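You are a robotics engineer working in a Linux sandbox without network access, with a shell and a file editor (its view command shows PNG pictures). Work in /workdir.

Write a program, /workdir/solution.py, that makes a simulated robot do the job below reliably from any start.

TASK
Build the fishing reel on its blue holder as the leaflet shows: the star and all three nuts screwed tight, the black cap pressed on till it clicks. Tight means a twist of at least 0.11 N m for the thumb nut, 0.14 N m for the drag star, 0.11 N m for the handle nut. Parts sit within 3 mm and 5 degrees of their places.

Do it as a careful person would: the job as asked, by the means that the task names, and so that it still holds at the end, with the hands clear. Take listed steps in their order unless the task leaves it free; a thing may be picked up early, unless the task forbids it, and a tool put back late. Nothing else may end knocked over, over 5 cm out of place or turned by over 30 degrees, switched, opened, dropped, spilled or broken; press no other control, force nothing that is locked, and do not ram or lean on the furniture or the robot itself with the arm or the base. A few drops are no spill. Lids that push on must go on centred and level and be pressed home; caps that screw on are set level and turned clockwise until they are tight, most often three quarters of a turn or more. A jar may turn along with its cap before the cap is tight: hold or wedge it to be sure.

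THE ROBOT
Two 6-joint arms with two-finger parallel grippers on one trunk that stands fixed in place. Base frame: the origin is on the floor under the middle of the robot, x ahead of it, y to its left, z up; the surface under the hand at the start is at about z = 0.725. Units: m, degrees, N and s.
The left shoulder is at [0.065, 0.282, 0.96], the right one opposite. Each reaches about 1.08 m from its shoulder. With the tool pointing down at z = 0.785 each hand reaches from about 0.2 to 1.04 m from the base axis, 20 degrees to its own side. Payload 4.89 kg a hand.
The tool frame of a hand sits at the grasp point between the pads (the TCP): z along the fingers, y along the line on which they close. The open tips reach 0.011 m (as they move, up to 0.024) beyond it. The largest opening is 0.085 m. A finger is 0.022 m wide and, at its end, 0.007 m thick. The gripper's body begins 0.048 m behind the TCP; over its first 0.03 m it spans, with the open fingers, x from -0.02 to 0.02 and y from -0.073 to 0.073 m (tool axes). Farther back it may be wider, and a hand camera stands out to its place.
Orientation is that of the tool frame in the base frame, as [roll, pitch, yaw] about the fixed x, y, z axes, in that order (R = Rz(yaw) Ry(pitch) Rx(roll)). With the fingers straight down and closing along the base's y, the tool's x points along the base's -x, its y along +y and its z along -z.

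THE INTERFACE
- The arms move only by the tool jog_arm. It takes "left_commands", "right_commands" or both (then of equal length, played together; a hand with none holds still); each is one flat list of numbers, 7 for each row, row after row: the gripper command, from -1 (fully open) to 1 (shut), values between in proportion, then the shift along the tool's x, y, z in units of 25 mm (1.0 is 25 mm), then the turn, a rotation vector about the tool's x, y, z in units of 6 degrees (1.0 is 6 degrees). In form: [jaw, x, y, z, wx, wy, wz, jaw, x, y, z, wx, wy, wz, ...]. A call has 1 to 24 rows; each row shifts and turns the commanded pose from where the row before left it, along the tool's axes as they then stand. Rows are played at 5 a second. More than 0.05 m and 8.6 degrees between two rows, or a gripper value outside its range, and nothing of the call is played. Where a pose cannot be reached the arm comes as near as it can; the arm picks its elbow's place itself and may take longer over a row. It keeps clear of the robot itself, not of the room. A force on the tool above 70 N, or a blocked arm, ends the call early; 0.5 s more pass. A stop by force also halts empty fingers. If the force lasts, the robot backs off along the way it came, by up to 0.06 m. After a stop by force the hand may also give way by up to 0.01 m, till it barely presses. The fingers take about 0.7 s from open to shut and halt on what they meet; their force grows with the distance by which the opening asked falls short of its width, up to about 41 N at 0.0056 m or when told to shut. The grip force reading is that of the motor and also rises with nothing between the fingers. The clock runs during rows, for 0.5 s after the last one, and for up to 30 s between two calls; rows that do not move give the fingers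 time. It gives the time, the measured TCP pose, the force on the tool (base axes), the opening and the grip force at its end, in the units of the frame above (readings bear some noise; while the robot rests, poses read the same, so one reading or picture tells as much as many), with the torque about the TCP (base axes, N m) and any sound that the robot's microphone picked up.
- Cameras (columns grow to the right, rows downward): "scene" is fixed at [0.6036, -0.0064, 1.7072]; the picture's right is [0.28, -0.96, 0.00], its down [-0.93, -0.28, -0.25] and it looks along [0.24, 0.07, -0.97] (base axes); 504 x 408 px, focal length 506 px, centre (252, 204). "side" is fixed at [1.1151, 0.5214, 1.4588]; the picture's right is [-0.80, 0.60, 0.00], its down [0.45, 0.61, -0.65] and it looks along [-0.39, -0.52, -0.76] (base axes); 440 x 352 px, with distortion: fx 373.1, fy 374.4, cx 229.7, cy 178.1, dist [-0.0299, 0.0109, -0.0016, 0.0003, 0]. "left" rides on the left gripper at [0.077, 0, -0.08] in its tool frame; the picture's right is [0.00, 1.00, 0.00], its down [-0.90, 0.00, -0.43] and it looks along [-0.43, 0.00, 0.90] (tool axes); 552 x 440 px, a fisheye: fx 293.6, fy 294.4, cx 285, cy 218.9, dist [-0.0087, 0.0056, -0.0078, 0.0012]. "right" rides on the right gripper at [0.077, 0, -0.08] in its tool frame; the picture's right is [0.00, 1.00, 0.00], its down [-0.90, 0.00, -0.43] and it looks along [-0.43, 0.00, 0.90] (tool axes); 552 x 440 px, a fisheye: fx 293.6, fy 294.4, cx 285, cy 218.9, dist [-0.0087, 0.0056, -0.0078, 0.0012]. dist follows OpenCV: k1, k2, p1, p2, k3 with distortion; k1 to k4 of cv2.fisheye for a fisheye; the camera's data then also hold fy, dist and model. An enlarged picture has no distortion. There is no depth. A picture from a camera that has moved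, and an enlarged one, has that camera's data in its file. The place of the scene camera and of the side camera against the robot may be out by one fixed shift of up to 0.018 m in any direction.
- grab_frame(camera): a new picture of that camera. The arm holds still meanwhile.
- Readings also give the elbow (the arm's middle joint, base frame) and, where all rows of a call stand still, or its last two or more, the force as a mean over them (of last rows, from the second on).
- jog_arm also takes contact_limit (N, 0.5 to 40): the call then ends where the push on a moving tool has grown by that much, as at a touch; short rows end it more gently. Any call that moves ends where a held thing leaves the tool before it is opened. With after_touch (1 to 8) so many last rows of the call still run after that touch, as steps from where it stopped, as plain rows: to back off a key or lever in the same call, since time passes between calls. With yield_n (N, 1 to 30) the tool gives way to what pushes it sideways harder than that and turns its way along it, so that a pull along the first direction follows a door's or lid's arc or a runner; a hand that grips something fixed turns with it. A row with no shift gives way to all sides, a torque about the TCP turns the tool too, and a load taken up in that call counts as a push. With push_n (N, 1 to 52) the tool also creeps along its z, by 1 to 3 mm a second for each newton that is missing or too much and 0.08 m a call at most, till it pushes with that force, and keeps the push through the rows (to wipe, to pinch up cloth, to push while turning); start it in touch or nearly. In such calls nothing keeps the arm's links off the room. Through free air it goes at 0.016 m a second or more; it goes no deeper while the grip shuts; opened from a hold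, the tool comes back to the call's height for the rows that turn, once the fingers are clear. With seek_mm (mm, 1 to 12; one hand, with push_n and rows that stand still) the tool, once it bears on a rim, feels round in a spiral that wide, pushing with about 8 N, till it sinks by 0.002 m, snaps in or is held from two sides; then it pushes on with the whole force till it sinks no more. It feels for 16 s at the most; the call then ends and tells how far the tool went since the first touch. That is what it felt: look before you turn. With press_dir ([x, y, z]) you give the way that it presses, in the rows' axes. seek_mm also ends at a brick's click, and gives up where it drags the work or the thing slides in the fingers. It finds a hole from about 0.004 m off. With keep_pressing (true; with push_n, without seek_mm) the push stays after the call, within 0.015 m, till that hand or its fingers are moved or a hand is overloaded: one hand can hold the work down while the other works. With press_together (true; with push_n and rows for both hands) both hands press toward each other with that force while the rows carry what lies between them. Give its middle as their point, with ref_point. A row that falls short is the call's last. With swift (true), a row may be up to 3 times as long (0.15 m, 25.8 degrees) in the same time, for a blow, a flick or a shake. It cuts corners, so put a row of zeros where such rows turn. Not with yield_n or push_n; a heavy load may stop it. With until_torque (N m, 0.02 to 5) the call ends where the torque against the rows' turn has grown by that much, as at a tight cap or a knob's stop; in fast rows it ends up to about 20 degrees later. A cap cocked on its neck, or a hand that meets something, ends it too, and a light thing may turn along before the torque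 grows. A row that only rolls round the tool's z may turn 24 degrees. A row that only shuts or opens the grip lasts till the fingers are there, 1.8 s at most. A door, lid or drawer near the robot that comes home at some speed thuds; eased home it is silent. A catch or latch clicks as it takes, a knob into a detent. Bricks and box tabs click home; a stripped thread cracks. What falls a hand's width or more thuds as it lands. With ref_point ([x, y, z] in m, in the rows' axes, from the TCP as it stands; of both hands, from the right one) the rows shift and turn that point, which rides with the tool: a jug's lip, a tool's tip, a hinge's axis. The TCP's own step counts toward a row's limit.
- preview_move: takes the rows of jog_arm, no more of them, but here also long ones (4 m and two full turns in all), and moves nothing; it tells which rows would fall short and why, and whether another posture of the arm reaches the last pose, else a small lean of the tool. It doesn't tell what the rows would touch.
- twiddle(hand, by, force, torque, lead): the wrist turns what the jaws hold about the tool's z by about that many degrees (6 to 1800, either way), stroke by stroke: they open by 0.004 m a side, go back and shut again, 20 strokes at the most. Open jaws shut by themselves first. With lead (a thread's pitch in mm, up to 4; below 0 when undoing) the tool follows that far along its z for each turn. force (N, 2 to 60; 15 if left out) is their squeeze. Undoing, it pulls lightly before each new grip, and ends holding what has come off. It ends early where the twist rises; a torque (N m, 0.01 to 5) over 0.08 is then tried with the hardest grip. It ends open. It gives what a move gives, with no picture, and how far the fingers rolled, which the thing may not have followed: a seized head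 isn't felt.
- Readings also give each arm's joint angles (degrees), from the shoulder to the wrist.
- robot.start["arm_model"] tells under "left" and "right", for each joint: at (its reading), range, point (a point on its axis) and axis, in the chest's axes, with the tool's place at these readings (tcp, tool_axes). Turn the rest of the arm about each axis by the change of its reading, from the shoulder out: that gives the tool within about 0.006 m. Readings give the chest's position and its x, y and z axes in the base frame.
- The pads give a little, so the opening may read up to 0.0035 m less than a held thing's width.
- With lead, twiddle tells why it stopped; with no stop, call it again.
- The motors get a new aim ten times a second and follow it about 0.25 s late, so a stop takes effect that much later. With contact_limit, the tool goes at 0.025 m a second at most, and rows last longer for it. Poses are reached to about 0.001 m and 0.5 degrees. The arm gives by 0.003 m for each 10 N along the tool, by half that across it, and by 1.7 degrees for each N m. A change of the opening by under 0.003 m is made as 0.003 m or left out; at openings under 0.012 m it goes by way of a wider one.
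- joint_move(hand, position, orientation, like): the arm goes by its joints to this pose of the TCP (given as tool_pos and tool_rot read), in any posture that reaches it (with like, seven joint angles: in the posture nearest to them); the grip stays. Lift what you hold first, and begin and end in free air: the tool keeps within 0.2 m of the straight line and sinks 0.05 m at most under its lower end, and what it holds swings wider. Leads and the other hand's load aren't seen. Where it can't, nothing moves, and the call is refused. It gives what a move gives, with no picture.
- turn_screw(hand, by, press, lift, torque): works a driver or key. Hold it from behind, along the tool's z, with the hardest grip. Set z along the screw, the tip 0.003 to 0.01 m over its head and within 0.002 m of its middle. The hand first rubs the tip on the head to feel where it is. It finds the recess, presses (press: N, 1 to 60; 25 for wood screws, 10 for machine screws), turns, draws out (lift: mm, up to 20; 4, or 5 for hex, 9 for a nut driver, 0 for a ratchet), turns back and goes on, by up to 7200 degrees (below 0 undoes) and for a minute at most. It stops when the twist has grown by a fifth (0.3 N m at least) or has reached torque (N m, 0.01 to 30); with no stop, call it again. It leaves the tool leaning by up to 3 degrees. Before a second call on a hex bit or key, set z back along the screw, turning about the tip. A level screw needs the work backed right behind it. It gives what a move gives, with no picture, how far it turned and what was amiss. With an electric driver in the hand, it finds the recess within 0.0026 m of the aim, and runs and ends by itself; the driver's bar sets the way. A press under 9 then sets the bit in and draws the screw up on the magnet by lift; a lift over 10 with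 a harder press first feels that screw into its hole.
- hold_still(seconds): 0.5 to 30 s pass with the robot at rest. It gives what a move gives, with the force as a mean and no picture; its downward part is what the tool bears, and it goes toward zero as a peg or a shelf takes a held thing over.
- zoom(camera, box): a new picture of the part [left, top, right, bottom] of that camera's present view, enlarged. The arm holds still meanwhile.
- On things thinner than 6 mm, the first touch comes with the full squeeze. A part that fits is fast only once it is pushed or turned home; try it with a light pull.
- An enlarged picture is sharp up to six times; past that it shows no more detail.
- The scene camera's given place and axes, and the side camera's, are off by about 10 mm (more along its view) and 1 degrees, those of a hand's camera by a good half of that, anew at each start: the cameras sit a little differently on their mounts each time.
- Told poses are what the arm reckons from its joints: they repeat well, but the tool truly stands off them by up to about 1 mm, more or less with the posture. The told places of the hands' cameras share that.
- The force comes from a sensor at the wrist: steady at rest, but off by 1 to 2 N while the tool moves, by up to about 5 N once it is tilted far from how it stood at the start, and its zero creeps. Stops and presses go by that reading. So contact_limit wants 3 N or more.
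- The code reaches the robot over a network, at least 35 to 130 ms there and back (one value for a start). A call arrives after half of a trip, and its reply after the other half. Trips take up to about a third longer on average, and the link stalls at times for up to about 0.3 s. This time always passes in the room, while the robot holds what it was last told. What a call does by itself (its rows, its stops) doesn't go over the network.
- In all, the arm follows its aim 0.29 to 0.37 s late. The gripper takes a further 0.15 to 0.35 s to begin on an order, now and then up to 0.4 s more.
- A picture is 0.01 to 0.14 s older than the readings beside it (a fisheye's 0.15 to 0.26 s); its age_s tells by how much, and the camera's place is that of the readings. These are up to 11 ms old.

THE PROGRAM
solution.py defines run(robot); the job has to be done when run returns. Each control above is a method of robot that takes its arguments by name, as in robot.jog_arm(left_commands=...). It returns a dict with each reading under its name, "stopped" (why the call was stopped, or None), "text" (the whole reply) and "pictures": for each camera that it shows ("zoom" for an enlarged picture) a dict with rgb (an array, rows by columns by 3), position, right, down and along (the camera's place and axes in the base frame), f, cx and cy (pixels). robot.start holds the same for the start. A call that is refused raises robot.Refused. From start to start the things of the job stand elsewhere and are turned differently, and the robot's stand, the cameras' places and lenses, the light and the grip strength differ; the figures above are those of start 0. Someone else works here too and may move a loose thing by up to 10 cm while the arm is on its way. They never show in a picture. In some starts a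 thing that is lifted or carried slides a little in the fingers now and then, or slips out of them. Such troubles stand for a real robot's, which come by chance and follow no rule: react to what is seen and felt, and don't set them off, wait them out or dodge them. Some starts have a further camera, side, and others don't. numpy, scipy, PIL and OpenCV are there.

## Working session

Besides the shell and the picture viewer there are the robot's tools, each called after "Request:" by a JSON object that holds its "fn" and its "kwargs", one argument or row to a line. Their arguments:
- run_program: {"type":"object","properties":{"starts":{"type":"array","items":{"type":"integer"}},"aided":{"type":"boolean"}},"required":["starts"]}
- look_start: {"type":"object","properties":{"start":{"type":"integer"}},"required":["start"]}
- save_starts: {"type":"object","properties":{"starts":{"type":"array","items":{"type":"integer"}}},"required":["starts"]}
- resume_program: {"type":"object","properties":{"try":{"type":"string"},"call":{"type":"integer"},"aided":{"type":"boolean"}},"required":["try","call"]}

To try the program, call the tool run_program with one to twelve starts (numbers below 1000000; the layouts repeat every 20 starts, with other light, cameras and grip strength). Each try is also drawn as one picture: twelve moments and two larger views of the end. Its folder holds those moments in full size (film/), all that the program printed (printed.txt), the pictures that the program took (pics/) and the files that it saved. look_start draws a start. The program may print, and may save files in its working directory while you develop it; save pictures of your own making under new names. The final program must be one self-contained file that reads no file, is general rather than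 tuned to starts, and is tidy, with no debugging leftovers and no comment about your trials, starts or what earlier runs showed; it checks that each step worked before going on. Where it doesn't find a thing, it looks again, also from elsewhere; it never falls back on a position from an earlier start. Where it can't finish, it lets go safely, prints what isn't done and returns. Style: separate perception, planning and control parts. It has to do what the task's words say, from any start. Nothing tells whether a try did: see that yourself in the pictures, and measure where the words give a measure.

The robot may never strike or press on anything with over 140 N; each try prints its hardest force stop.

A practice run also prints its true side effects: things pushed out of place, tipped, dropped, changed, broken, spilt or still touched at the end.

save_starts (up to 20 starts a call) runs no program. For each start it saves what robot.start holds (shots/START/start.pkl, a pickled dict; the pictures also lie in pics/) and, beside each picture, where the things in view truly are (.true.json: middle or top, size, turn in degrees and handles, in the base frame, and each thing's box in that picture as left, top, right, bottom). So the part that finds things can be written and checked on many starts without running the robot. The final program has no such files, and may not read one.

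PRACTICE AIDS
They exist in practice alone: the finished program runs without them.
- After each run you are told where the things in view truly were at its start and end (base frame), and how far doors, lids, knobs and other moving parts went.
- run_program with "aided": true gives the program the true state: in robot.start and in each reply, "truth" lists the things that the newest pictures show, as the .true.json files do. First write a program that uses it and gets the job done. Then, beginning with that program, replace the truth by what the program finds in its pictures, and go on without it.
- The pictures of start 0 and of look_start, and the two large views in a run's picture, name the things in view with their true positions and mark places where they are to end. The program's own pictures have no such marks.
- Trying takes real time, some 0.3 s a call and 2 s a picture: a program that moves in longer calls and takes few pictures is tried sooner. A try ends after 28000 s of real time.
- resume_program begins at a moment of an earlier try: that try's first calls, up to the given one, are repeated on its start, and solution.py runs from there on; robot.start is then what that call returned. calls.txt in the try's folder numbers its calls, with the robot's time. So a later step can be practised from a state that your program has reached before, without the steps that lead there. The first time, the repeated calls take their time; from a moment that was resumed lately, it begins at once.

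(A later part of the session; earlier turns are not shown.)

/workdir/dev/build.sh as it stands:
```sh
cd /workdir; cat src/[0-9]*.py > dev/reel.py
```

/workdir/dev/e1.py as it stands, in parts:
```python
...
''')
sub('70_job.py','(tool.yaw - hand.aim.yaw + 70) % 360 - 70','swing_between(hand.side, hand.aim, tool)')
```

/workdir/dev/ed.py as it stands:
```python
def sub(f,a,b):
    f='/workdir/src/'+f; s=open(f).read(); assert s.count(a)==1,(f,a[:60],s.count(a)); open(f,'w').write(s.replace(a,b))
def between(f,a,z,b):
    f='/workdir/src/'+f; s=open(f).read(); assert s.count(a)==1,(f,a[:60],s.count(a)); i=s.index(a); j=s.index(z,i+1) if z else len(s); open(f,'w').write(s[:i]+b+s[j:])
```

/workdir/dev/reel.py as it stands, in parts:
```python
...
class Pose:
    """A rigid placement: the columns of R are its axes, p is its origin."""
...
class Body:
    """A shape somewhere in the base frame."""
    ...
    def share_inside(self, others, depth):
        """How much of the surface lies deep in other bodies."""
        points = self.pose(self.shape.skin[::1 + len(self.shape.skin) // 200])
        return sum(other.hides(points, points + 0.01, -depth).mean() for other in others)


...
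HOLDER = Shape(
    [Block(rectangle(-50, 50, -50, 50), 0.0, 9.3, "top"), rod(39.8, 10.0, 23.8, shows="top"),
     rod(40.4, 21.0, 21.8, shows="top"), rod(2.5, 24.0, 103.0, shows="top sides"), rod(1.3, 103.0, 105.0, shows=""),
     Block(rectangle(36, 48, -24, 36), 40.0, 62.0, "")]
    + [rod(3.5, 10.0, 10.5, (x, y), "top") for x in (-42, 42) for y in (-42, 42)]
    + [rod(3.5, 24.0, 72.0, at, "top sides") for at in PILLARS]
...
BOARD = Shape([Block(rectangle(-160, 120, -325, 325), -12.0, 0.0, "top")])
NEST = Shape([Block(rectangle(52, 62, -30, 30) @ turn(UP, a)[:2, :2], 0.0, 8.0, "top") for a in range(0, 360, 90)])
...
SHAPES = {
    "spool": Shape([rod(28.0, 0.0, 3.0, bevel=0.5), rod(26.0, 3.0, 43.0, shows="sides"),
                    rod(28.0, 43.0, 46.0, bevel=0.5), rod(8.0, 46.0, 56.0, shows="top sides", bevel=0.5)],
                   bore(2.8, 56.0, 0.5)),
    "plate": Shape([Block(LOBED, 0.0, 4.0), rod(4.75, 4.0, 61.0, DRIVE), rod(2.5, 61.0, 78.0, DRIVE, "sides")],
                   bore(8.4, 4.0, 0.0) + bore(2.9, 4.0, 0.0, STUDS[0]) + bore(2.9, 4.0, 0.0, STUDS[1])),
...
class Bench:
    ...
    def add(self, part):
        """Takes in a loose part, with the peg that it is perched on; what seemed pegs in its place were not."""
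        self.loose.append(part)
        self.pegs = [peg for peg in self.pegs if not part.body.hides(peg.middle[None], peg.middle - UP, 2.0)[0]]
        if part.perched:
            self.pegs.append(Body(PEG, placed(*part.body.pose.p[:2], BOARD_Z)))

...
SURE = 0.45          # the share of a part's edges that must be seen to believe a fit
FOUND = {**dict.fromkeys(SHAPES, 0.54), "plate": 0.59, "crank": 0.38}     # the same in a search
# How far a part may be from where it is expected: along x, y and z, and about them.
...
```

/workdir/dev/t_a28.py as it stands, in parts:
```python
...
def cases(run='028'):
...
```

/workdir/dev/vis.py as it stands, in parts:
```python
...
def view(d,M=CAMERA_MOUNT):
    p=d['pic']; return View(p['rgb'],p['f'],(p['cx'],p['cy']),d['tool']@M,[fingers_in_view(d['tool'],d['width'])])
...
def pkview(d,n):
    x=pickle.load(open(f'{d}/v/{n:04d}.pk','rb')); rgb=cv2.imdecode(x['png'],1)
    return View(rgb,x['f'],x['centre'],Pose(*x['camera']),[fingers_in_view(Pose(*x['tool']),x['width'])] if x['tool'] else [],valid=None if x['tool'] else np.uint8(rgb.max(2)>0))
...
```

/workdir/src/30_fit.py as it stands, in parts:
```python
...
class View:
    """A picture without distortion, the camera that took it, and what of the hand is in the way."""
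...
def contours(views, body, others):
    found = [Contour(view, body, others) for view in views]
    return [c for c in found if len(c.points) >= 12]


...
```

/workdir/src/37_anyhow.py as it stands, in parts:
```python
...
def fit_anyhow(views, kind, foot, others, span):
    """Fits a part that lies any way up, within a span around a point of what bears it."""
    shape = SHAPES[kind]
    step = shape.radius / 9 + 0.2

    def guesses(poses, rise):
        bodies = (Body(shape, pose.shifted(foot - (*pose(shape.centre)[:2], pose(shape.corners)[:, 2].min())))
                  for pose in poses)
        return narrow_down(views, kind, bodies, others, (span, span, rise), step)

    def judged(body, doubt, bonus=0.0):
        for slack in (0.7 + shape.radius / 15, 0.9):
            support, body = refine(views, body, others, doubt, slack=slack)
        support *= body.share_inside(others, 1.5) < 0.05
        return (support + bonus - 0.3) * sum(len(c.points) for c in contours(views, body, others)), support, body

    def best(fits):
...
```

```bash
cd /workdir; cat src/30_fit.py src/35_track.py
```

```text
# ----------------------------------------------------------------------------
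# Perception
# ----------------------------------------------------------------------------

FAINT_EDGE = 3.0     # grey levels per pixel at which an edge counts half


def sample(image, points):
    points = np.asarray(points, np.float32)
    flat = points.reshape(len(points), -1, 2)
    values = cv2.remap(image, flat[..., 0], flat[..., 1], cv2.INTER_LINEAR)
    return values.reshape(points.shape[:-1] + image.shape[2:])


class View:
    """A picture without distortion, the camera that took it, and what of the hand is in the way."""

    def __init__(self, rgb, f, centre, camera, hand=(), valid=None):
        self.rgb, self.f, self.centre, self.camera, self.hand = rgb, f, np.array(centre, float), camera, list(hand)
        self.valid = np.ones(rgb.shape[:2], np.uint8) if valid is None else valid
        self.valid = cv2.erode(self.valid, np.ones((7, 7)), borderValue=0)
        self.grains = {}

    @cached_property
    def gradients(self):
        smooth = cv2.GaussianBlur(self.rgb.astype(np.float32), (0, 0), 0.8)
        return [cv2.Sobel(smooth, -1, dx, 1 - dx, scale=1 / 8) * self.valid[..., None] for dx in (1, 0)]

    def grain(self, blur):
        """The direction of the edge near each pixel as a vector of twice its angle, 1 long if it is clear."""
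        blur = round(blur)
        if blur not in self.grains:
            gx, gy = self.gradients
            xx, yy, xy = (gx * gx).mean(2), (gy * gy).mean(2), (gx * gy).mean(2)
            grain = np.dstack([xx - yy, 2 * xy]) / (xx + yy + (1.5 * FAINT_EDGE) ** 2)[..., None]
            self.grains[blur] = cv2.GaussianBlur(grain, (0, 0), blur) * np.hypot(1, blur / 2) if blur else grain
        return self.grains[blur]

    def project(self, points):
        local = self.camera.inverse()(points)
        return self.centre + self.f * local[..., :2] / np.maximum(local[..., 2:], 1.0)

    def scale(self, point):
        """Pixels per millimetre at a point."""
        return self.f / max((point - self.camera.p) @ self.camera.R[:, 2], 1.0)

    def on_level(self, pixels, z):
        """Where the rays through pixels meet a level plane."""
        rays = at_height((np.atleast_2d(pixels) - self.centre) / self.f, 1.0) @ self.camera.R.T
        return self.camera.p + rays * ((z - self.camera.p[2]) / rays[:, 2:])

    def laid_on(self, other):
        """This picture as another camera in the same place has it, and the pixels that it fills there."""
        mine, theirs = (np.array([(v.f, 0, v.centre[0]), (0, v.f, v.centre[1]), (0, 0, 1)]) @ v.camera.R.T
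                        for v in (self, other))
        rgb, valid = (cv2.warpPerspective(image, theirs @ np.linalg.inv(mine), other.valid.shape[::-1])
                      for image in (self.rgb, self.valid * 255))
        return rgb, valid == 255

    def shows(self, points, others=()):
        """Which points are in the picture and not hidden."""
        seen = sample(self.valid, self.project(points)) > 0
        for bodies, grown in ((others, -0.3), (self.hand, 0.6)):
            for body in bodies:
                if seen.any():
                    seen[seen] = ~body.hides(points[seen], self.camera.p, grown)
        return seen


class Contour:
    """The edges of a body that one view should show."""

    def __init__(self, view, body, others):
        points, directions = body.shape.edges(body.pose.inverse()(view.camera.p))
        seen = view.shows(body.pose(points), [body, *others])
        self.view, self.points = view, points[seen]
        self.share = seen.mean()
        self.scale = view.scale(body.middle)
        world = body.pose(self.points)
        self.pixels = view.project(world)
        tangents = unit(view.project(world + 0.1 * directions[seen] @ body.pose.R.T) - self.pixels)
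        self.normals = np.c_[-tangents[:, 1], tangents[:, 0]]

    def find_edges(self, reach):
        """Offsets (mm) and strengths of the picture's edges on a line across each point."""
        steps = np.arange(-reach * self.scale - 1, reach * self.scale + 1, 0.5)
        n = self.normals[:, None]
        lines = self.pixels[:, None] + steps[:, None] * n
        gx, gy = (sum(sample(g, lines + k * n[..., ::-1] * (1, -1)) for k in (-1.5, 0, 1.5)) / 3
                  for g in self.view.gradients)
        across, lengthwise = gx * n[..., :1] + gy * n[..., 1:], gx * n[..., 1:] - gy * n[..., :1]
        g = np.sqrt(np.maximum((across ** 2 - lengthwise ** 2).mean(2), 0))
        before, here, after = g[:, :-2], g[:, 1:-1], g[:, 2:]
        peak = (here > before) & (here >= after)
        fraction = np.where(peak, (after - before) / np.maximum(2 * (2 * here - before - after), 1e-6), 0)
        offsets = (steps[1:-1] + 0.5 * fraction) / self.scale
        return offsets, peak * here ** 2 / (here ** 2 + FAINT_EDGE ** 2)

    def slopes(self, body):
        """How each point moves across its edge (mm) as the body shifts (mm) and turns about its middle (degrees)."""
        world = body.pose(self.points)
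        moved = [self.view.project(world + 0.1 * axis) - self.pixels for axis in np.eye(3)]
        shift = np.stack([np.sum(m * self.normals, 1) for m in moved], 1) / (0.1 * self.scale)
        return np.c_[shift, np.radians(np.cross(world - body.middle, shift))]


def contours(views, body, others):
    found = [Contour(view, body, others) for view in views]
    return [c for c in found if len(c.points) >= 12]


def nudged(body, by):
    """The body shifted by by[:3] and turned by the rotation vector by[3:] about its middle."""
    R = Rotation.from_rotvec(by[3:], degrees=True).as_matrix()
    return body.at(Pose(R @ body.pose.R, R @ (body.pose.p - body.middle) + body.middle + by[:3]))


def grid(*spans, step=1.0):
    axes = [np.arange(-(s // step), s // step + 1) * step for s in spans]
    return np.stack(np.meshgrid(*axes, indexing="ij"), -1).reshape(-1, len(spans))


def search(views, body, others, spans, step=1.0, lenient=False):
    """Shifts a body by up to `spans` along x, y and z, to where its edges lie best on those of the pictures.

    A lenient search holds nothing against an edge that the picture's edges cross.
    """
    shifts = grid(*spans, step=step)
    total, weight = np.zeros(len(shifts)), 1e-9
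    for c in contours(views, body, others):
        view, pick = c.view, slice(None, None, 1 + len(c.points) // 110)
        local = np.float32(view.camera.inverse()(body.pose(c.points[pick])))
        nx, ny = np.float32(c.normals[pick].T)
        grain = view.grain(0.35 * step * c.scale)
        for first in range(0, len(shifts), 8000):
            moved = local + np.float32(shifts[first:first + 8000] @ view.camera.R)[:, None]
            found = sample(grain, view.centre + view.f * moved[..., :2] / moved[..., 2:])
            agreement = found[..., 0] * (nx * nx - ny * ny) + found[..., 1] * (2 * nx * ny)
            if lenient:
                agreement = np.sqrt(np.clip(agreement, 0, 1))
            total[first:first + 8000] += c.share * agreement.mean(1)
        weight += c.share
    best = np.argmax(total)
    return total[best] / weight, body.at(body.pose.shifted(shifts[best]))


def refine(views, body, others, doubt, expected=None, slack=0.9):
    """Fits a body's pose to the edges near it.

    `doubt` holds how far each of the six freedoms may be from `expected`.  Returns the
    share of the body's edges that the pictures confirm, and the fitted body.
    """
    expected, stiffness = expected or body, 1 / np.square(doubt)
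    support = 0.0
    for blur in (slack, slack / 2, 0.22):
        found = contours(views, body, others)
        if not found:
            return 0.0, body
        terms = [(c, c.slopes(body), *c.find_edges(3 * blur + 0.3)) for c in found]
        astray = np.r_[body.middle - expected.middle,
                       Rotation.from_matrix(body.pose.R @ expected.pose.R.T).as_rotvec(degrees=True)]
        by = np.zeros(6)
        for _ in range(6):
            normal, pull, matches = np.diag(stiffness), -stiffness * astray, []
            for c, slopes, offsets, strengths in terms:
                misses = offsets - (slopes @ by)[:, None]
                weights = strengths * np.exp(-0.5 * misses ** 2 / (blur ** 2 + (0.5 / c.scale) ** 2))
                matches.append(np.max(strengths * np.exp(-0.5 * misses ** 2 / (0.3 ** 2 + (0.7 / c.scale) ** 2)), 1))
                weights *= strengths ** 4
                weights *= 40 * min(c.scale, 5) / np.sqrt(60 * len(slopes)) / (weights.sum(1, keepdims=True) + 0.1)
                normal += slopes.T @ (slopes * weights.sum(1)[:, None])
                pull += slopes.T @ (weights * offsets).sum(1)
            by = np.linalg.solve(normal, pull)
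            support = np.concatenate(matches).mean()
        body = nudged(body, by)
    return support, body


RESTING = (2.0, 2.0, 0.8, 0.25, 0.25, 3.0)     # doubts about a part that stands where it is expected
LEANING = (4.0, 4.0, 4.0, 8.0, 8.0, 8.0)


def track(views, body, others, doubt, spans):
    """Fits a body near where it is expected; farther off or tilted only where that fits clearly better."""
    near = refine(views, body, others, doubt)
    found = search(views, body, others, spans, step=max(0.5, np.prod(np.add(spans, 0.5)) ** (1 / 3) / 9))[1]
    level = refine(views, found, others, doubt)
    askew = refine(views, found, others, (*np.multiply(doubt[:3], 2), 4.0, 4.0, 5.0), slack=1.5)
    return max((near, 0.0), (level, 0.04), (askew, 0.09), key=lambda fit: fit[0][0] - fit[1])[0]


def fit_mount(sightings, holder):
    """The camera's mount and the holder's pose, from pairs of a tool pose and the holder's pose in the camera."""
    marks = np.array([(x, y, 15.0) for x in (-42, 42) for y in (-42, 42)] + [(*at, 100.0) for at in STUDS])

    def unpack(x):
        mount = CAMERA_MOUNT @ Pose(Rotation.from_rotvec(x[3:6], degrees=True).as_matrix(), x[:3])
        return mount, nudged(holder, x[6:]).pose

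    def misses(x):
        mount, pose = unpack(x)
        found = [x / (8, 8, 10, 1, 1, 1, 20, 20, 20, 0.15, 0.15, 5), [(pose.p[2] - BOARD_Z) / 0.7]]
        for tool, seen in sightings:
            rays, miss = unit(seen(marks)), ((tool @ mount).inverse() @ pose)(marks) - seen(marks)
            found.append((miss - 0.8 * rays * np.sum(miss * rays, 1, keepdims=True)).ravel() / 0.3)
        return np.concatenate(found)

    best = least_squares(misses, np.zeros(12), loss="soft_l1")
    return *unpack(best.x), 0.3 * np.sqrt(np.mean(best.fun[13:] ** 2))
```

```bash
cd /workdir; cat dev/t_a28.py dev/t_a28b.py; grep -n '"cap"' -A6 src/20_shapes.py | head -40; nproc; diff dev/reel.py dev/solution_030.py
```

```text
from vis import *
import collections
def cases(run='028'):
    out=[]
    for d in sorted(glob.glob(f'/workdir/runs/{run}_start*')):
        if not os.path.exists(d+'/anyhow.pk'): continue
        for kind,ns,foot,span,s,R,p,oth in pks(d+'/anyhow.pk'):
            tr=pickle.load(open(f'{d}/v/{ns[-1]:04d}.pk','rb'))['truth']; b=Body(SHAPES[kind],Pose(R,p))
            T=[t for k,_,t in truth(tr) if k==kind]; t=min(T,key=lambda t:np.linalg.norm(np.array(t['centre'])*1e3-b.middle),default=None)
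            c=np.array(t['centre'])*1e3 if t else np.zeros(3)
            out.append(dict(d=d,kind=kind,ns=ns,foot=foot,span=span,s=s,b=b,oth=oth,c=c,t=t,err=np.linalg.norm(c-b.middle),near=np.linalg.norm((c-foot)[:2])))
    return out
if __name__=='__main__':
    C=cases(); seen=set(); G=collections.defaultdict(list)
    for c in C:
        key=(c['d'],c['kind'],tuple(np.round(c['b'].middle/6)),round(c['s']*20))
        if key in seen: continue
        seen.add(key); G[c['kind'],'true' if c['err']<3 else 'off' if c['err']<25 else 'missed' if c['near']<c['span']+15 else 'false'].append(f"{c['s']:.2f}"[1:]+f"/{c['b'].pose.tilt:.0f}")
    for k in sorted(G): print(k,' '.join(sorted(G[k])))
from t_a28 import *
import multiprocessing as mp
cv2.setNumThreads(1)
C=[c for c in cases('029')+cases('028') if c['kind'] in sys.argv[1].split(',') and c['near']<c['span']+22]
seen=set(); D=[]
for c in C:
    key=(c['d'],c['kind'],tuple(np.round(c['c']/6)),round(c['s']*10))
    if key not in seen and (len(sys.argv)>2 or c['s']<0.64 or c['err']>3): seen.add(key); D.append(c)
def one(i):
    c=D[i]; views=[pkview(c['d'],n) for n in c['ns']]; t=time.time()
    oth=[Body({**SHAPES,'holder':HOLDER,'nest':NEST,'board':BOARD}[k],Pose(R,p)) for k,R,p in c['oth']]
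    s,b=fit_anyhow(views,c['kind'],c['foot'],oth,c['span'])
    return f"{c['d'][-3:]} {c['kind']} n{c['ns'][-1]} near {c['near']:.0f}/{c['span']:.0f} old {c['s']:.2f} err {c['err']:.1f} t{c['b'].pose.tilt:.0f} | new {s:.2f} err {np.linalg.norm(b.middle-c['c']):.1f} t{b.pose.tilt:.0f} true t{c['t']['tilt']:.0f} {time.time()-t:.0f}s"
if __name__=='__main__':
    print(len(D), D[0]['oth'][0][0] if D else '')
    with mp.Pool(2) as P:
        for l in P.imap(one,range(len(D))): print(l,flush=True)
65:    "cap": Shape([rod(11.9, 0.0, 13.5, bevel=0.6)], [(0, 0, 9.2, 0.0, -1, 1.0)]),
66-    "star": Shape([rod(10.1, 0.0, 9.3, shows="top bottom", bevel=0.4)] + [star_point(a) for a in range(30, 390, 60)],
67-                  bore(5.3, 9.3, 0.5)),
68-    "crank": Shape([rod(9.0, 0.0, 8.4, bevel=0.4), Block(rectangle(-6, 6, -45, 45), 0.0, 3.0, "top bottom")]
69-                   + [block for y in (-42, 42)
70-                      for block in (rod(9.0, 6.5, 24.4, (0, y)), rod(6.0, 24.4, 27.6, (0, y), "top"))],
71-                   bore(2.9, 8.4, 0.4)),
2
887c887
<         """The cells of a relief that things larger than a small part take up, or that are out of sight."""
---
>         """The cells of a relief that other things take up around the board, or that are out of sight."""
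892,893c892
<         large = cv2.dilate(cv2.erode(taken, np.ones((45, 45))), np.ones((65, 65)))
<         return taken * large > 0
---
>         return taken > 0
1054,1056c1053,1054
<         """Whether a loose part rests on something: not floating or sunk, not on a thin edge, not on the leaflet."""
<         on_edge = part.body.shape.height < THIN and part.body.pose.tilt > 60
<         if on_edge or self.ground.under(part.body.middle) > BOARD_Z + 12:
---
>         """Whether a loose part rests on something: not floating, not sunk, and not on a thin edge."""
>         if part.body.shape.height < THIN and part.body.pose.tilt > 60:
2228c2226
<         if hand.lower(tool.p[2] - 8, 5.0):
---
>         if hand.lower(tool.p[2] - 5, 5.0):
```

```bash
cd /workdir; cat dev/vis.py; sed -n 1,200p src/10_solids.py
```

```text
import sys,pickle,glob,os,time; sys.path.insert(0,'/workdir/dev')
from reel import *
np.set_printoptions(suppress=True,precision=2,linewidth=200)
NAME={'braid spool':'spool','drive plate':'plate','pinion':'pinion','ratchet wheel':'ratchet','main gear':'gear','carbon washer':'carbon washer','steel washer':'steel washer','spacer sleeve':'sleeve','side cover':'cover','crank handle':'crank','thumb nut':'thumb nut','spool cap':'cap','drag star':'star'}
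def load(f):
    d=pickle.load(open(f if f.endswith('.pkl') else f+'.pkl','rb')); p=d['pic']
    C=np.array([p['right'],p['down'],p['along']]).T; u,_,vt=np.linalg.svd(C); d['tool']=Pose(u@vt@CAMERA_MOUNT.R.T,d['p']); d['name']=f; return d
def view(d,M=CAMERA_MOUNT):
    p=d['pic']; return View(p['rgb'],p['f'],(p['cx'],p['cy']),d['tool']@M,[fingers_in_view(d['tool'],d['width'])])
def truth(tr):
    tr=tr['things'] if isinstance(tr,dict) else tr or []; out=[]
    for t in tr:
        k=NAME[t['name']]; T=placed(t['centre'][0]*1e3,t['centre'][1]*1e3,t['foot_top_z'][0]*1e3,t['yaw']+90)
        if k in('plate','cover'): T=T@placed(0,3.5,0)
        out.append((k,T,t))
    return out
def draw(v,bodies,others=(),size=552,crop=None,up=1,col=(0,255,0),text=''):
    im=np.ascontiguousarray(v.rgb[...,::-1]); o=np.zeros(2)
    if crop is not None:
        c=v.project(crop[0]); h=crop[1]*v.scale(crop[0])/2; s=size/(2*h); o=c-h
    else: s=size/max(im.shape[:2])
    im=cv2.warpAffine(im,np.array([[s,0,-o[0]*s],[0,s,-o[1]*s]]),(size,size),flags=cv2.INTER_CUBIC)
    for b in bodies:
        c=Contour(v,b,[x for x in list(others)+list(bodies) if x is not b])
        for u in (c.pixels-o)*s: cv2.circle(im,(int(u[0]*16),int(u[1]*16)),14,col,-1,cv2.LINE_AA,4)
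    im=np.ascontiguousarray(im[::-1,::-1]); cv2.putText(im,text,(3,14),0,0.5,(0,255,255),1); return im
def sheet(ims,cols,f='/workdir/tmp/m.png'):
    ims=list(ims)+[np.zeros_like(ims[0])]*(-len(ims)%cols)
    cv2.imwrite(f,np.vstack([np.hstack(ims[i:i+cols]) for i in range(0,len(ims),cols)]))
def delta(q): return CAMERA_MOUNT@Pose(Rotation.from_rotvec(q[3:6]/1e3).as_matrix(),q[:3])
def washer_mount(run,side,verbose=False):
    f=f'{run}/mount_{side}.pk'
    if os.path.exists(f) and not verbose: return delta(pickle.load(open(f,'rb')))
    ds=[load(f'{run}/c_{side}_{i}') for i in range(5)]
    W=min((T for k,T,_ in truth(ds[0]['truth']) if k=='carbon washer'),key=lambda T:T.p[1]).p; W=np.array([*np.round(W[:2]/2)*2,745.0])
    q=np.zeros(6)
    for it in range(2):
        obs=[]
        for d in ds:
            v=view(d,delta(q)); b=Body(SHAPES['carbon washer'],placed(*W))
            if it==0: s,b=search([v],b,[],np.c_[grid(14,14,step=0.5),np.zeros(57*57)]); s,b=refine([v],b,[],[5,5,5,.01,.01,.01],slack=1.5)
            s,b=refine([v],b,[],[5,5,5,.01,.01,.01]); obs.append((d,v.camera.inverse()(b.pose.p),s))
        def res(x):
            r=[x[:3]/8,x[3:6]/15,(x[6:]-W)/[2,2,0.5]]
            for d,c,s in obs:
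                e=(d['tool']@delta(x)).inverse()(x[6:])-c; n=unit(c); r+=[(e-n*(e@n))/0.2,[e@n/0.8]]
            return np.concatenate(r)
        o=least_squares(res,np.r_[q,W]); q=o.x[:6]
    if verbose: print(run[-8:],side,q,'W',o.x[6:]-W,'rms',np.sqrt(np.mean(o.fun[9:]**2)).round(2),np.array([s for _,_,s in obs]))
    pickle.dump(q,open(f,'wb')); return delta(q)
def loadv(f):
    d=pickle.load(open(f,'rb')); rgb=cv2.imdecode(d['png'],1); cam=Pose(*d['camera'])
    hand=[fingers_in_view(Pose(*d['tool']),d['width'])] if d['tool'] is not None else []
    v=View(rgb,d['f'],d['centre'],cam,hand,valid=np.uint8(rgb.any(2)) if d['side']=='scene' else None); v.n=int(os.path.basename(f)[:4]); v.side=d['side']
    if hand: v.tool=Pose(*d['tool'])
    return v
def scan016(s):
    run=f'/workdir/runs/016_start{s}'; v=loadv(sorted(glob.glob(run+'/v/*.pk'))[0]); tr=[(k,Pose(R,p),t) for k,R,p,t in pickle.load(open(run+'/truth.pk','rb'))]
    H=pickle.load(open(run+'/mount_left.pk','rb'))[3]; return v,tr,placed(*(np.round((H[:2]-(790,0))/50)*50+(790,0)),737)
S016=(20,21,23,25,27,28,31,34,36,126)
def pkview(d,n):
    x=pickle.load(open(f'{d}/v/{n:04d}.pk','rb')); rgb=cv2.imdecode(x['png'],1)
    return View(rgb,x['f'],x['centre'],Pose(*x['camera']),[fingers_in_view(Pose(*x['tool']),x['width'])] if x['tool'] else [],valid=None if x['tool'] else np.uint8(rgb.max(2)>0))
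def pks(f):
    f=open(f,'rb'); out=[]
    while True:
        try: out.append(pickle.load(f))
        except EOFError: return out
def bench_of(f):
    d=pickle.load(open(f,'rb')); B=Bench(Pose(*d['board'])); mk=lambda k,R,p:Part(k,Body(SHAPES.get(k,HOLDER),Pose(R,p)))
    B.holder=mk(*d['holder']); B.loose=[mk(*a) for a in d['loose']]; B.fitted=[mk(*a) for a in d['fitted']]; B.pegs=[Body(PEG,placed(*p)) for p in d['pegs']]; B.ground=Relief(np.float32(cv2.imdecode(d['ground'],-1))/10)
    b=pickle.load(open(sorted(glob.glob(os.path.dirname(f)+'/state_*_0.pk'))[0],'rb')).get('backdrop')
    if b: B.backdrop=View(cv2.imdecode(b['png'],1),b['f'],b['centre'],Pose(*b['camera']),valid=cv2.imdecode(b['valid'],-1))
    return B


def circle(radius, x=0.0, y=0.0):
    a = np.linspace(0, 2 * np.pi, 72, endpoint=False)
    return np.c_[x + radius * np.cos(a), y + radius * np.sin(a)]


def rectangle(x0, x1, y0, y1):
    return np.array([(x0, y0), (x1, y0), (x1, y1), (x0, y1)], float)


def hull(*outlines):
    points = np.concatenate(outlines)
    return points[ConvexHull(points).vertices]


def along_outline(outline, step):
    """Evenly spaced points of a closed outline, and its direction at each."""
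    sides = np.roll(outline, -1, 0) - outline
    lengths = np.linalg.norm(sides, axis=1)
    ends = np.cumsum(lengths)
    count = max(16, int(ends[-1] / step))
    at = (np.arange(count) + 0.5) * ends[-1] / count
    i = np.searchsorted(ends, at)
    directions = sides[i] / lengths[i, None]
    return outline[i] + directions * (at - ends[i] + lengths[i])[:, None], directions


def at_height(points, z):
    return np.c_[points, np.full(len(points), z)]


FACES = np.r_[at_height(circle(1.0)[::2], 0.0), [UP, -UP]]


@dataclass
class Block:
    """A convex prism; `shows` names those of its edges that can be relied on in a picture."""
    outline: np.ndarray
    low: float
    high: float
    shows: str = "top bottom sides"
    bevel: float = 0.0


class Shape:
    """A rigid thing made of blocks.  A hole is (x, y, radius, z of its mouth, 1 up or -1 down, bevel)."""

    def __init__(self, blocks, holes=()):
        self.blocks = blocks
        layers = [at_height(b.outline, z) for b in blocks for z in (b.low, b.high)]
        self.corners = np.concatenate(layers)
        self.middle = (self.corners.min(0) + self.corners.max(0)) / 2
        self.radius = np.linalg.norm(self.corners - self.middle, axis=1).max()
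        self.height = self.corners[:, 2].max()
        self.limits = [np.maximum(a @ FACES.T, b @ FACES.T).max(0) for a, b in zip(layers[::2], layers[1::2])]
        self.step = np.clip(self.radius / 14, 1.0, 2.0)
        rims = [(b.outline, z, up, 1, b.bevel) for b in blocks
                for name, z, up in (("top", b.high, 1), ("bottom", b.low, -1)) if name in b.shows]
        rims += [(circle(r, x, y)[::-1], z, up, 0, bevel) for x, y, r, z, up, bevel in holes]
        rows = [np.zeros((0, 8))]
        for outline, z, up, walled, bevel in rims:
            points, directions = along_outline(outline, self.step)
            inward = directions[:, ::-1] * (-1, 1)
            for inset, drop in {(bevel, 0.0), (0.0, bevel)}:
                rows.append(np.c_[at_height(points + inset * inward, z - up * drop), at_height(directions, 0.0),
                                  np.tile((up, walled), (len(points), 1))])
        self.rims = np.concatenate(rows)

    @cached_property
    def centre(self):
        """The centre of mass."""
        volumes = [ConvexHull(b.outline).volume * (b.high - b.low) for b in self.blocks]
        return np.average([(*b.outline.mean(0), (b.low + b.high) / 2) for b in self.blocks], 0, volumes)

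    @cached_property
    def skin(self):
        """Points all over the surface, closer together on small blocks."""
        points = []
        for b in self.blocks:
            centre = b.outline.mean(0)
            size = np.linalg.norm(b.outline - centre, axis=1).max()
            step = np.clip(size / 7, 3.0, 7.0)
            wall = np.r_[along_outline(b.outline, step)[0], b.outline[::1 + len(b.outline) // 12]]
            points += [at_height(wall, z) for z in np.linspace(b.low, b.high, 2 + int((b.high - b.low) / step))]
            for share in np.arange(1, size / step) * step / size:
                face = along_outline(centre + share * (b.outline - centre), step)[0]
                points += [at_height(face, b.low), at_height(face, b.high)]
        return np.concatenate(points)

    def edges(self, eye):
        """Points and directions of the edges that face an eye, all in the shape's own frame."""
        points, directions, up, walled = self.rims[:, :3], self.rims[:, 3:6], self.rims[:, 6], self.rims[:, 7]
        sight = eye - points
        seen = (sight[:, 2] * up > 0) | (walled * np.sum(np.cross(directions, UP) * sight, 1) > 0)
        points, directions = [points[seen]], [directions[seen]]
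        for b in self.blocks:
            if "sides" in b.shows:
                sides, sight = np.roll(b.outline, -1, 0) - b.outline, eye[:2] - b.outline
                facing = sides[:, 1] * sight[:, 0] > sides[:, 0] * sight[:, 1]
                heights = np.arange(b.low + 1.0, b.high - 0.9, self.step * 1.5)
                for corner in b.outline[facing != np.roll(facing, 1)]:
                    points.append(np.c_[np.tile(corner, (len(heights), 1)), heights])
                    directions.append(np.tile(UP, (len(heights), 1)))
        return np.concatenate(points), np.concatenate(directions)

    def reach_of_rays(self, starts, ends, grown):
        """How far along each ray (0 to 1) the shape, grown by a margin, is last left; -1 if it is missed."""
        far = np.full(len(starts), -1.0)
        rays = ends - starts
        nearest = np.clip(np.sum((self.middle - starts) * rays, 1) / np.sum(rays * rays, 1), 0, 1)
        close = np.linalg.norm(starts + nearest[:, None] * rays - self.middle, axis=1) < self.radius + 2 * abs(grown)
        if close.any():
            offset, slope = starts[close] @ FACES.T - grown, rays[close] @ FACES.T
            slope[np.abs(slope) < 1e-9] = 1e-9
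            for limits in self.limits:
                t = (limits - offset) / slope
                enter, leave = np.where(slope < 0, t, 0).max(1), np.where(slope > 0, t, 1).min(1)
                far[close] = np.maximum(far[close], np.where(enter < leave, leave, -1))
        return far


@dataclass(eq=False)
class Body:
    """A shape somewhere in the base frame."""
    shape: Shape
    pose: Pose

    def at(self, pose):
        return Body(self.shape, pose)

    @property
    def middle(self):
        return self.pose(self.shape.middle)

    @property
    def corners(self):
        return self.pose(self.shape.corners)

    @cached_property
    def relief(self):
        """The corner of a millimetre grid under the body, and the body's heights on that grid, with a margin."""
        low, high = np.floor(self.corners.min(0) - 3), np.ceil(self.corners.max(0) + 3)
        x, y = np.mgrid[low[0]:high[0], low[1]:high[1]]
        cells, inverse = np.c_[x.ravel(), y.ravel()], self.pose.inverse()
        far = self.shape.reach_of_rays(inverse(at_height(cells, low[2])), inverse(at_height(cells, high[2])), 1.2)
        return low[:2].astype(int), np.where(far < 0, 0, low[2] + far * (high[2] - low[2])).reshape(x.shape)

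    def hides(self, points, eye, grown):
        inverse = self.pose.inverse()
        return self.shape.reach_of_rays(inverse(points), inverse(eye), grown) > 0

    def share_inside(self, others, depth):
        """How much of the surface lies deep in other bodies."""
        points = self.pose(self.shape.skin[::1 + len(self.shape.skin) // 200])
        return sum(other.hides(points, points + 0.01, -depth).mean() for other in others)


def disc(radius):
    return cv2.getStructuringElement(cv2.MORPH_ELLIPSE, (2 * radius + 1,) * 2)


class Relief:
    """The height of everything on the table, on a millimetre grid."""
    ORIGIN, SIZE = np.array([200, -750]), (1100, 1500)

    def __init__(self, heights):
        self.heights, self.wider = heights, {}

    def with_bodies(self, bodies):
        heights = self.heights.copy()
        for body in bodies:
            corner, patch = body.relief
            i, j = corner - self.ORIGIN
            window = heights[i:i + patch.shape[0], j:j + patch.shape[1]]
            np.maximum(window, patch, out=window)
        return Relief(heights)

    def widened(self, by):
        if by not in self.wider:
            self.wider[by] = Relief(cv2.dilate(self.heights, disc(by)))
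        return self.wider[by]

    def without_margin(self):
        return Relief(cv2.erode(self.heights, disc(1)))

    def without_posts(self):
        return Relief(cv2.morphologyEx(self.heights, cv2.MORPH_OPEN, disc(7)))

    def under(self, points):
        cells = np.clip(np.rint(points[..., :2] - self.ORIGIN), 0, np.subtract(self.heights.shape, 1)).astype(int)
        return self.heights[cells[..., 0], cells[..., 1]]

    def gap(self, points):
        """How far points could sink before one of them touches."""
        return float(np.min(points[:, 2] - self.under(points)))


def dropped(body, ground, bias=(0.0, 0.0, 0.0)):
    """A body let down on a relief and tipped until it rests; `bias` shifts its centre of mass."""
```

```bash
cd /workdir; cp -r src src_bak_ctx15; cd dev; python3 - <<'E'
from ed import *
sub('30_fit.py','''    def laid_on(self, other):''','''    def brightened(self):
        """The same view with its shadows lifted, which brings out the edges of black things."""
        curve = np.cumsum(np.clip(90 / (np.arange(256) + 6), 1, 4), dtype=np.float32)
        return View(curve[self.rgb], self.f, self.centre, self.camera, self.hand)

    def laid_on(self, other):''')
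sub('37_anyhow.py','''    shape = SHAPES[kind]
    step = shape.radius / 9 + 0.2
''','''    shape, views = SHAPES[kind], [view.brightened() for view in views]
    step = shape.radius / 9 + 0.2
''')
sub('37_anyhow.py','''        support *= body.share_inside(others, 1.5) < 0.05
        return (support + bonus - 0.3) * sum(len(c.points) for c in contours(views, body, others)), support, body
''','''        seen = contours(views, body, others)
        support *= (body.share_inside(others, 1.5) < 0.05) * min(1.0, 2.5 * max([c.share for c in seen], default=0))
        return (support + bonus - 0.3) * sum(len(c.points) for c in seen), support, body
''')
E
cd ..; sh dev/build.sh; cd dev; cat > t_all.py <<'E'
from t_a28 import *
import multiprocessing as mp
cv2.setNumThreads(1)
ALL={**SHAPES,'holder':HOLDER,'nest':NEST,'board':BOARD}
C=cases('031')+cases('029')+cases('028')
seen=set(); D=[]
for c in C:
    key=(c['d'],c['kind'],tuple(np.round(c['c']/6)),tuple(np.round(c['foot']/15)))
    if key not in seen: seen.add(key); D.append(c)
def one(i):
    c=D[i]; views=[pkview(c['d'],n) for n in c['ns']]; t=time.time()
    oth=[Body(ALL[k],Pose(R,p)) for k,R,p in c['oth']]
    s,b=fit_anyhow(views,c['kind'],c['foot'],oth,c['span'])
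    sh=max([x.share for x in contours(views,b,oth)],default=0)
    return (i,c['d'][-12:],c['kind'],c['ns'][-1],c['near'],c['span'],c['s'],c['err'],c['b'].pose.tilt,s,np.linalg.norm(b.middle-c['c']),b.pose.tilt,c['t']['tilt'] if c['t'] else -1,sh,time.time()-t)
if __name__=='__main__':
    import collections
    print(len(D),collections.Counter((c['kind'],c['near']<c['span']+22) for c in D))
    if len(sys.argv)>1:
        # a sample: per kind some true and some false places
        G=collections.defaultdict(list)
        for i,c in enumerate(D): G[c['kind'],c['near']<c['span']+22].append(i)
        n=int(sys.argv[1]); rng=np.random.default_rng(0); I=[i for k in sorted(G) for i in rng.permutation(G[k])[:n]]
        with mp.Pool(2) as P:
            for r in P.imap(one,I): print("%d %s %s n%d near %.0f/%.0f old %.2f err %.1f t%.0f | new %.2f err %.1f t%.0f true t%.0f share %.2f %.0fs"%r,flush=True)
E
python3 t_all.py
```

```text
270 Counter({('plate', np.True_): 51, ('crank', np.True_): 48, ('cap', np.True_): 32, ('plate', np.False_): 23, ('cap', np.False_): 19, ('sleeve', np.True_): 15, ('spool', np.True_): 15, ('cover', np.True_): 14, ('steel washer', np.False_): 14, ('crank', np.False_): 10, ('sleeve', np.False_): 9, ('star', np.True_): 6, ('ratchet', np.False_): 6, ('thumb nut', np.True_): 5, ('carbon washer', np.True_): 1, ('pinion', np.True_): 1, ('ratchet', np.True_): 1})
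```

```bash
cd /workdir/dev; timeout 560 python3 t_all.py 7 > ../tmp/all1.txt 2>&1; cat ../tmp/all1.txt
```

```text
270 Counter({('plate', np.True_): 51, ('crank', np.True_): 48, ('cap', np.True_): 32, ('plate', np.False_): 23, ('cap', np.False_): 19, ('sleeve', np.True_): 15, ('spool', np.True_): 15, ('cover', np.True_): 14, ('steel washer', np.False_): 14, ('crank', np.False_): 10, ('sleeve', np.False_): 9, ('star', np.True_): 6, ('ratchet', np.False_): 6, ('thumb nut', np.True_): 5, ('carbon washer', np.True_): 1, ('pinion', np.True_): 1, ('ratchet', np.True_): 1})
3 031_start257 cap n112 near 532/11 old 0.19 err 533.7 t87 | new 0.35 err 533.1 t89 true t90 share 0.82 13s
90 029_start232 cap n716 near 955/11 old 0.35 err 1214.0 t90 | new 0.37 err 1209.0 t65 true t-1 share 0.81 12s
5 031_start257 cap n239 near 109/11 old 0.25 err 117.8 t90 | new 0.36 err 116.5 t61 true t90 share 0.81 14s
94 029_start232 cap n805 near 565/11 old 0.45 err 936.5 t87 | new 0.45 err 936.6 t87 true t-1 share 0.82 12s
1 031_start257 cap n77 near 532/11 old 0.33 err 537.0 t114 | new 0.36 err 533.2 t89 true t90 share 0.82 10s
92 029_start232 cap n781 near 796/11 old 0.28 err 1127.6 t90 | new 0.41 err 1118.6 t90 true t-1 share 0.82 11s
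6 031_start257 cap n246 near 90/11 old 0.24 err 117.3 t28 | new 0.29 err 95.4 t90 true t90 share 0.82 12s
21 031_start317 cap n102 near 2/13 old 0.71 err 1.7 t90 | new 0.74 err 1.7 t90 true t90 share 1.00 13s
10 031_start257 cap n349 near 6/13 old 0.59 err 1.7 t180 | new 0.72 err 1.7 t180 true t180 share 0.74 15s
58 029_start225 cap n551 near 1/13 old 0.63 err 0.5 t180 | new 0.69 err 0.5 t180 true t180 share 0.74 14s
67 029_start227 cap n655 near 5/11 old 0.66 err 0.7 t165 | new 0.54 err 2.3 t180 true t166 share 0.74 13s
57 029_start225 cap n488 near 0/13 old 0.50 err 2.0 t90 | new 0.58 err 2.1 t90 true t90 share 0.72 14s
12 031_start257 cap n409 near 1/13 old 0.56 err 1.0 t180 | new 0.67 err 1.0 t180 true t180 share 0.74 13s
104 029_start234 cap n503 near 2/11 old 0.70 err 0.9 t0 | new 0.79 err 0.8 t0 true t0 share 0.86 14s
32 029_start220 carbon washer n485 near 4/12 old 0.76 err 1.2 t0 | new 0.81 err 1.2 t0 true t0 share 1.00 10s
222 028_start214 cover n626 near 9/28 old 0.74 err 0.9 t170 | new 0.80 err 1.0 t170 true t170 share 0.90 37s
253 028_start219 cover n178 near 1/30 old 0.81 err 1.0 t0 | new 0.82 err 1.0 t0 true t0 share 0.83 38s
226 028_start214 cover n676 near 2/30 old 0.65 err 1.0 t90 | new 0.70 err 1.0 t90 true t90 share 0.78 38s
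195 028_start211 cover n575 near 0/30 old 0.78 err 1.2 t0 | new 0.76 err 1.2 t0 true t0 share 0.85 34s
179 028_start207 cover n195 near 12/28 old 0.78 err 0.9 t0 | new 0.80 err 0.8 t0 true t0 share 0.83 35s
194 028_start211 cover n544 near 26/28 old 0.84 err 1.3 t50 | new 0.85 err 1.3 t50 true t50 share 0.83 34s
251 028_start219 cover n114 near 4/28 old 0.76 err 1.4 t180 | new 0.81 err 1.5 t180 true t180 share 0.90 32s
166 028_start201 crank n363 near 449/30 old 0.33 err 401.8 t73 | new 0.37 err 431.7 t68 true t90 share 0.89 31s
165 028_start201 crank n354 near 395/30 old 0.42 err 372.8 t69 | new 0.41 err 367.6 t69 true t90 share 0.95 31s
150 028_start200 crank n172 near 601/30 old 0.21 err 645.0 t90 | new 0.40 err 622.7 t71 true t90 share 0.82 32s
163 028_start201 crank n312 near 270/30 old 0.36 err 260.3 t108 | new 0.38 err 260.8 t108 true t90 share 0.95 31s
164 028_start201 crank n343 near 277/30 old 0.50 err 292.2 t108 | new 0.53 err 282.6 t73 true t90 share 0.95 32s
156 028_start200 crank n350 near 294/30 old 0.30 err 272.9 t108 | new 0.34 err 274.5 t115 true t90 share 0.93 31s
154 028_start200 crank n262 near 353/30 old 0.48 err 351.3 t120 | new 0.49 err 368.1 t120 true t90 share 0.89 31s
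160 028_start201 crank n286 near 34/30 old 0.40 err 0.6 t90 | new 0.43 err 0.2 t90 true t90 share 0.81 33s
135 029_start238 crank n538 near 0/32 old 0.65 err 0.9 t0 | new 0.66 err 0.9 t0 true t0 share 0.77 31s
178 028_start207 crank n112 near 10/30 old 0.69 err 1.2 t0 | new 0.72 err 1.2 t0 true t0 share 0.76 31s
152 028_start200 crank n240 near 17/30 old 0.48 err 1.2 t90 | new 0.49 err 1.0 t90 true t90 share 0.89 31s
37 029_start220 crank n722 near 13/30 old 0.65 err 1.1 t6 | new 0.68 err 1.1 t6 true t6 share 0.76 32s
134 029_start238 crank n507 near 24/30 old 0.42 err 1.1 t90 | new 0.44 err 1.1 t90 true t90 share 0.79 30s
82 029_start232 crank n266 near 26/30 old 0.55 err 1.6 t90 | new 0.56 err 1.4 t90 true t90 share 0.86 31s
108 029_start234 pinion n610 near 1/9 old 0.66 err 1.3 t0 | new 0.78 err 1.3 t0 true t0 share 0.84 6s
128 029_start238 plate n256 near 309/33 old 0.32 err 311.5 t99 | new 0.35 err 363.3 t109 true t62 share 1.00 26s
142 029_start239 plate n165 near 203/33 old 0.55 err 177.2 t119 | new 0.47 err 251.9 t109 true t98 share 0.95 25s
118 029_start236 plate n317 near 294/33 old 0.39 err 330.3 t105 | new 0.39 err 330.3 t105 true t98 share 0.98 26s
120 029_start236 plate n338 near 309/33 old 0.49 err 324.3 t126 | new 0.41 err 280.7 t73 true t98 share 0.95 29s
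138 029_start239 plate n128 near 223/33 old 0.56 err 252.7 t66 | new 0.56 err 253.1 t66 true t98 share 1.00 30s
121 029_start236 plate n429 near 244/33 old 0.42 err 258.8 t50 | new 0.42 err 258.9 t50 true t98 share 0.98 28s
250 028_start218 plate n487 near 344/33 old 0.50 err 348.9 t109 | new 0.39 err 404.5 t104 true t92 share 0.95 28s
```

```bash
cd /workdir; cmp solution.py dev/solution_030.py && echo same; grep -n "REVERSIBLE\b\|^PERIODS\|^THIN" src/*.py | head; pgrep -af python | head
```

```text
same
src/25_steps.py:49:THIN = 3.0     # parts lower than this are washers
src/25_steps.py:51:PERIODS = {"plate": 360.0, "cover": 360.0, "crank": 180.0, "star": 60.0}
src/25_steps.py:53:REVERSIBLE = {"ratchet", "pinion", "gear", "carbon washer", "steel washer", "sleeve", "thumb nut", "star"}
src/37_anyhow.py:12:    return [Pose(), *lying] if kind in REVERSIBLE else [Pose(), *lying, over]
src/37_anyhow.py:26:            for tilt in range(0, 91 if kind in REVERSIBLE else 181, 18)
src/50_plan.py:303:    return int(round(Pose(R).tilt / 90)) % (2 if kind in REVERSIBLE else 3)
src/50_plan.py:311:            for share in (0, 0.2, -0.2, 0.4, -0.4) for end in (0, 180)[:1 + (kind in REVERSIBLE)]]
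```

```bash
cd /workdir/dev; python3 - <<'E'
from ed import *
sub('37_anyhow.py','''    shape, views = SHAPES[kind], [view.brightened() for view in views]
''','''    shape, views = SHAPES[kind], [view.brightened() if kind == "cap" else view for view in views]
''')
E
cd ..; sh dev/build.sh; awk 'length>120' dev/reel.py | wc -l; cd dev; diff reel.py solution_030.py; sed -n 880,895p reel.py; (timeout 200 python3 t_fake.py 0 2>&1 | tail -5) & 
cat > t_cap.py <<'E'
from t_all import *
I=[i for i,c in enumerate(D) if c['kind']=='cap' and c['d'].endswith('257') and c['ns'][-1] in (70,105,319,379,283,251)]+[108]
for i in I: print("%d %s %s n%d near %.0f/%.0f old %.2f err %.1f t%.0f | new %.2f err %.1f t%.0f true t%.0f share %.2f %.0fs"%one(i),flush=True)
E
timeout 150 python3 t_cap.py; wait
```

```text
0
572,576d571
<     def brightened(self):
<         """The same view with its shadows lifted, which brings out the edges of black things."""
<         curve = np.cumsum(np.clip(90 / (np.arange(256) + 6), 1, 4), dtype=np.float32)
<         return View(curve[self.rgb], self.f, self.centre, self.camera, self.hand)
< 
786c781
<     shape, views = SHAPES[kind], [view.brightened() if kind == "cap" else view for view in views]
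---
>     shape = SHAPES[kind]
797,799c792,793
<         seen = contours(views, body, others)
<         support *= (body.share_inside(others, 1.5) < 0.05) * min(1.0, 2.5 * max([c.share for c in seen], default=0))
<         return (support + bonus - 0.3) * sum(len(c.points) for c in seen), support, body
---
>         support *= body.share_inside(others, 1.5) < 0.05
>         return (support + bonus - 0.3) * sum(len(c.points) for c in contours(views, body, others)), support, body
893c887
<         """The cells of a relief that things larger than a small part take up, or that are out of sight."""
---
>         """The cells of a relief that other things take up around the board, or that are out of sight."""
898,899c892
<         large = cv2.dilate(cv2.erode(taken, np.ones((45, 45))), np.ones((65, 65)))
<         return taken * large > 0
---
>         return taken > 0
1060,1062c1053,1054
<         """Whether a loose part rests on something: not floating or sunk, not on a thin edge, not on the leaflet."""
<         on_edge = part.body.shape.height < THIN and part.body.pose.tilt > 60
<         if on_edge or self.ground.under(part.body.middle) > BOARD_Z + 12:
---
>         """Whether a loose part rests on something: not floating, not sunk, and not on a thin edge."""
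>         if part.body.shape.height < THIN and part.body.pose.tilt > 60:
2234c2226
<         if hand.lower(tool.p[2] - 8, 5.0):
---
>         if hand.lower(tool.p[2] - 5, 5.0):
        wood = silhouette(view, [board]) & ~silhouette(view, view.hand) & (view.valid > 0)
        r, g, b = np.moveaxis(self.tones - np.median(self.tones[wood], 0), -1, 0)
        self.paint, least = np.zeros_like(view.valid), np.full_like(g, np.inf)
        for number, (u, v, w) in enumerate(PAINTS.values()):
            miss = (r - g - u) ** 2 + (b - g - v) ** 2 + 0.09 * (g - w) ** 2
            self.paint[miss < least], least = number, np.minimum(miss, least)
        self.plain = (self.paint < 2) & (least < 0.04) & (view.valid > 0)

    def tint(self, shares):
        """How much each pixel looks like a mix of paints."""
        return np.float32([shares.get(name, 0.0) for name in PAINTS])[self.paint] * self.view.valid

    def clutter(self, bodies):
        """The cells of a relief that things larger than a small part take up, or that are out of sight."""
        free = self.plain | silhouette(self.view, [self.board, *bodies], 2.0)
        taken = 1 - top_view(self.view, np.uint8(free), placed(*Relief.ORIGIN, TABLE_Z), Relief.SIZE)
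0 031_start257 cap n70 near 2/11 old 0.41 err 2.1 t90 | new 0.62 err 2.2 t90 true t90 share 0.72 11s
7 031_start257 cap n251 near 242/34 old 0.38 err 240.2 t97 | new 0.56 err 267.8 t80 true t90 share 0.66 23s
9 031_start257 cap n283 near 403/11 old 0.44 err 406.7 t88 | new 0.45 err 406.7 t88 true t90 share 0.82 11s
11 031_start257 cap n379 near 0/13 old 0.59 err 0.7 t90 | new 0.73 err 0.8 t90 true t90 share 0.73 12s
108 029_start234 pinion n610 near 1/9 old 0.66 err 1.3 t0 | new 0.66 err 1.3 t0 true t0 share 0.84 6s
0 calls 880 sim 1255 contact 111 cpu 91 fitted 17 {}
```

```bash
cd /workdir/dev; python3 - <<'E'
from ed import *
sub('70_job.py','''"plate": 0.59, "crank": 0.38}''','''"plate": 0.59, "cap": 0.57, "crank": 0.38}''')
E
cd ..; sh dev/build.sh; awk 'length>120' dev/reel.py | wc -l; grep -n '^FOUND' dev/reel.py; cp dev/reel.py solution.py; cp solution.py dev/solution_032.py; python3 -c "import solution; print('ok')"; ls runs | grep -E "start(262|263|264|266|268|269|270|272|275|357)$"; grep -n "open(\|pickle\|truth\|np.save\|imwrite" solution.py | grep -v "hand.open\|def open\|\]\.open\|self.open"
```

```text
0
1840:FOUND = {**dict.fromkeys(SHAPES, 0.54), "plate": 0.59, "cap": 0.57, "crank": 0.38}     # the same in a search
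ok
```

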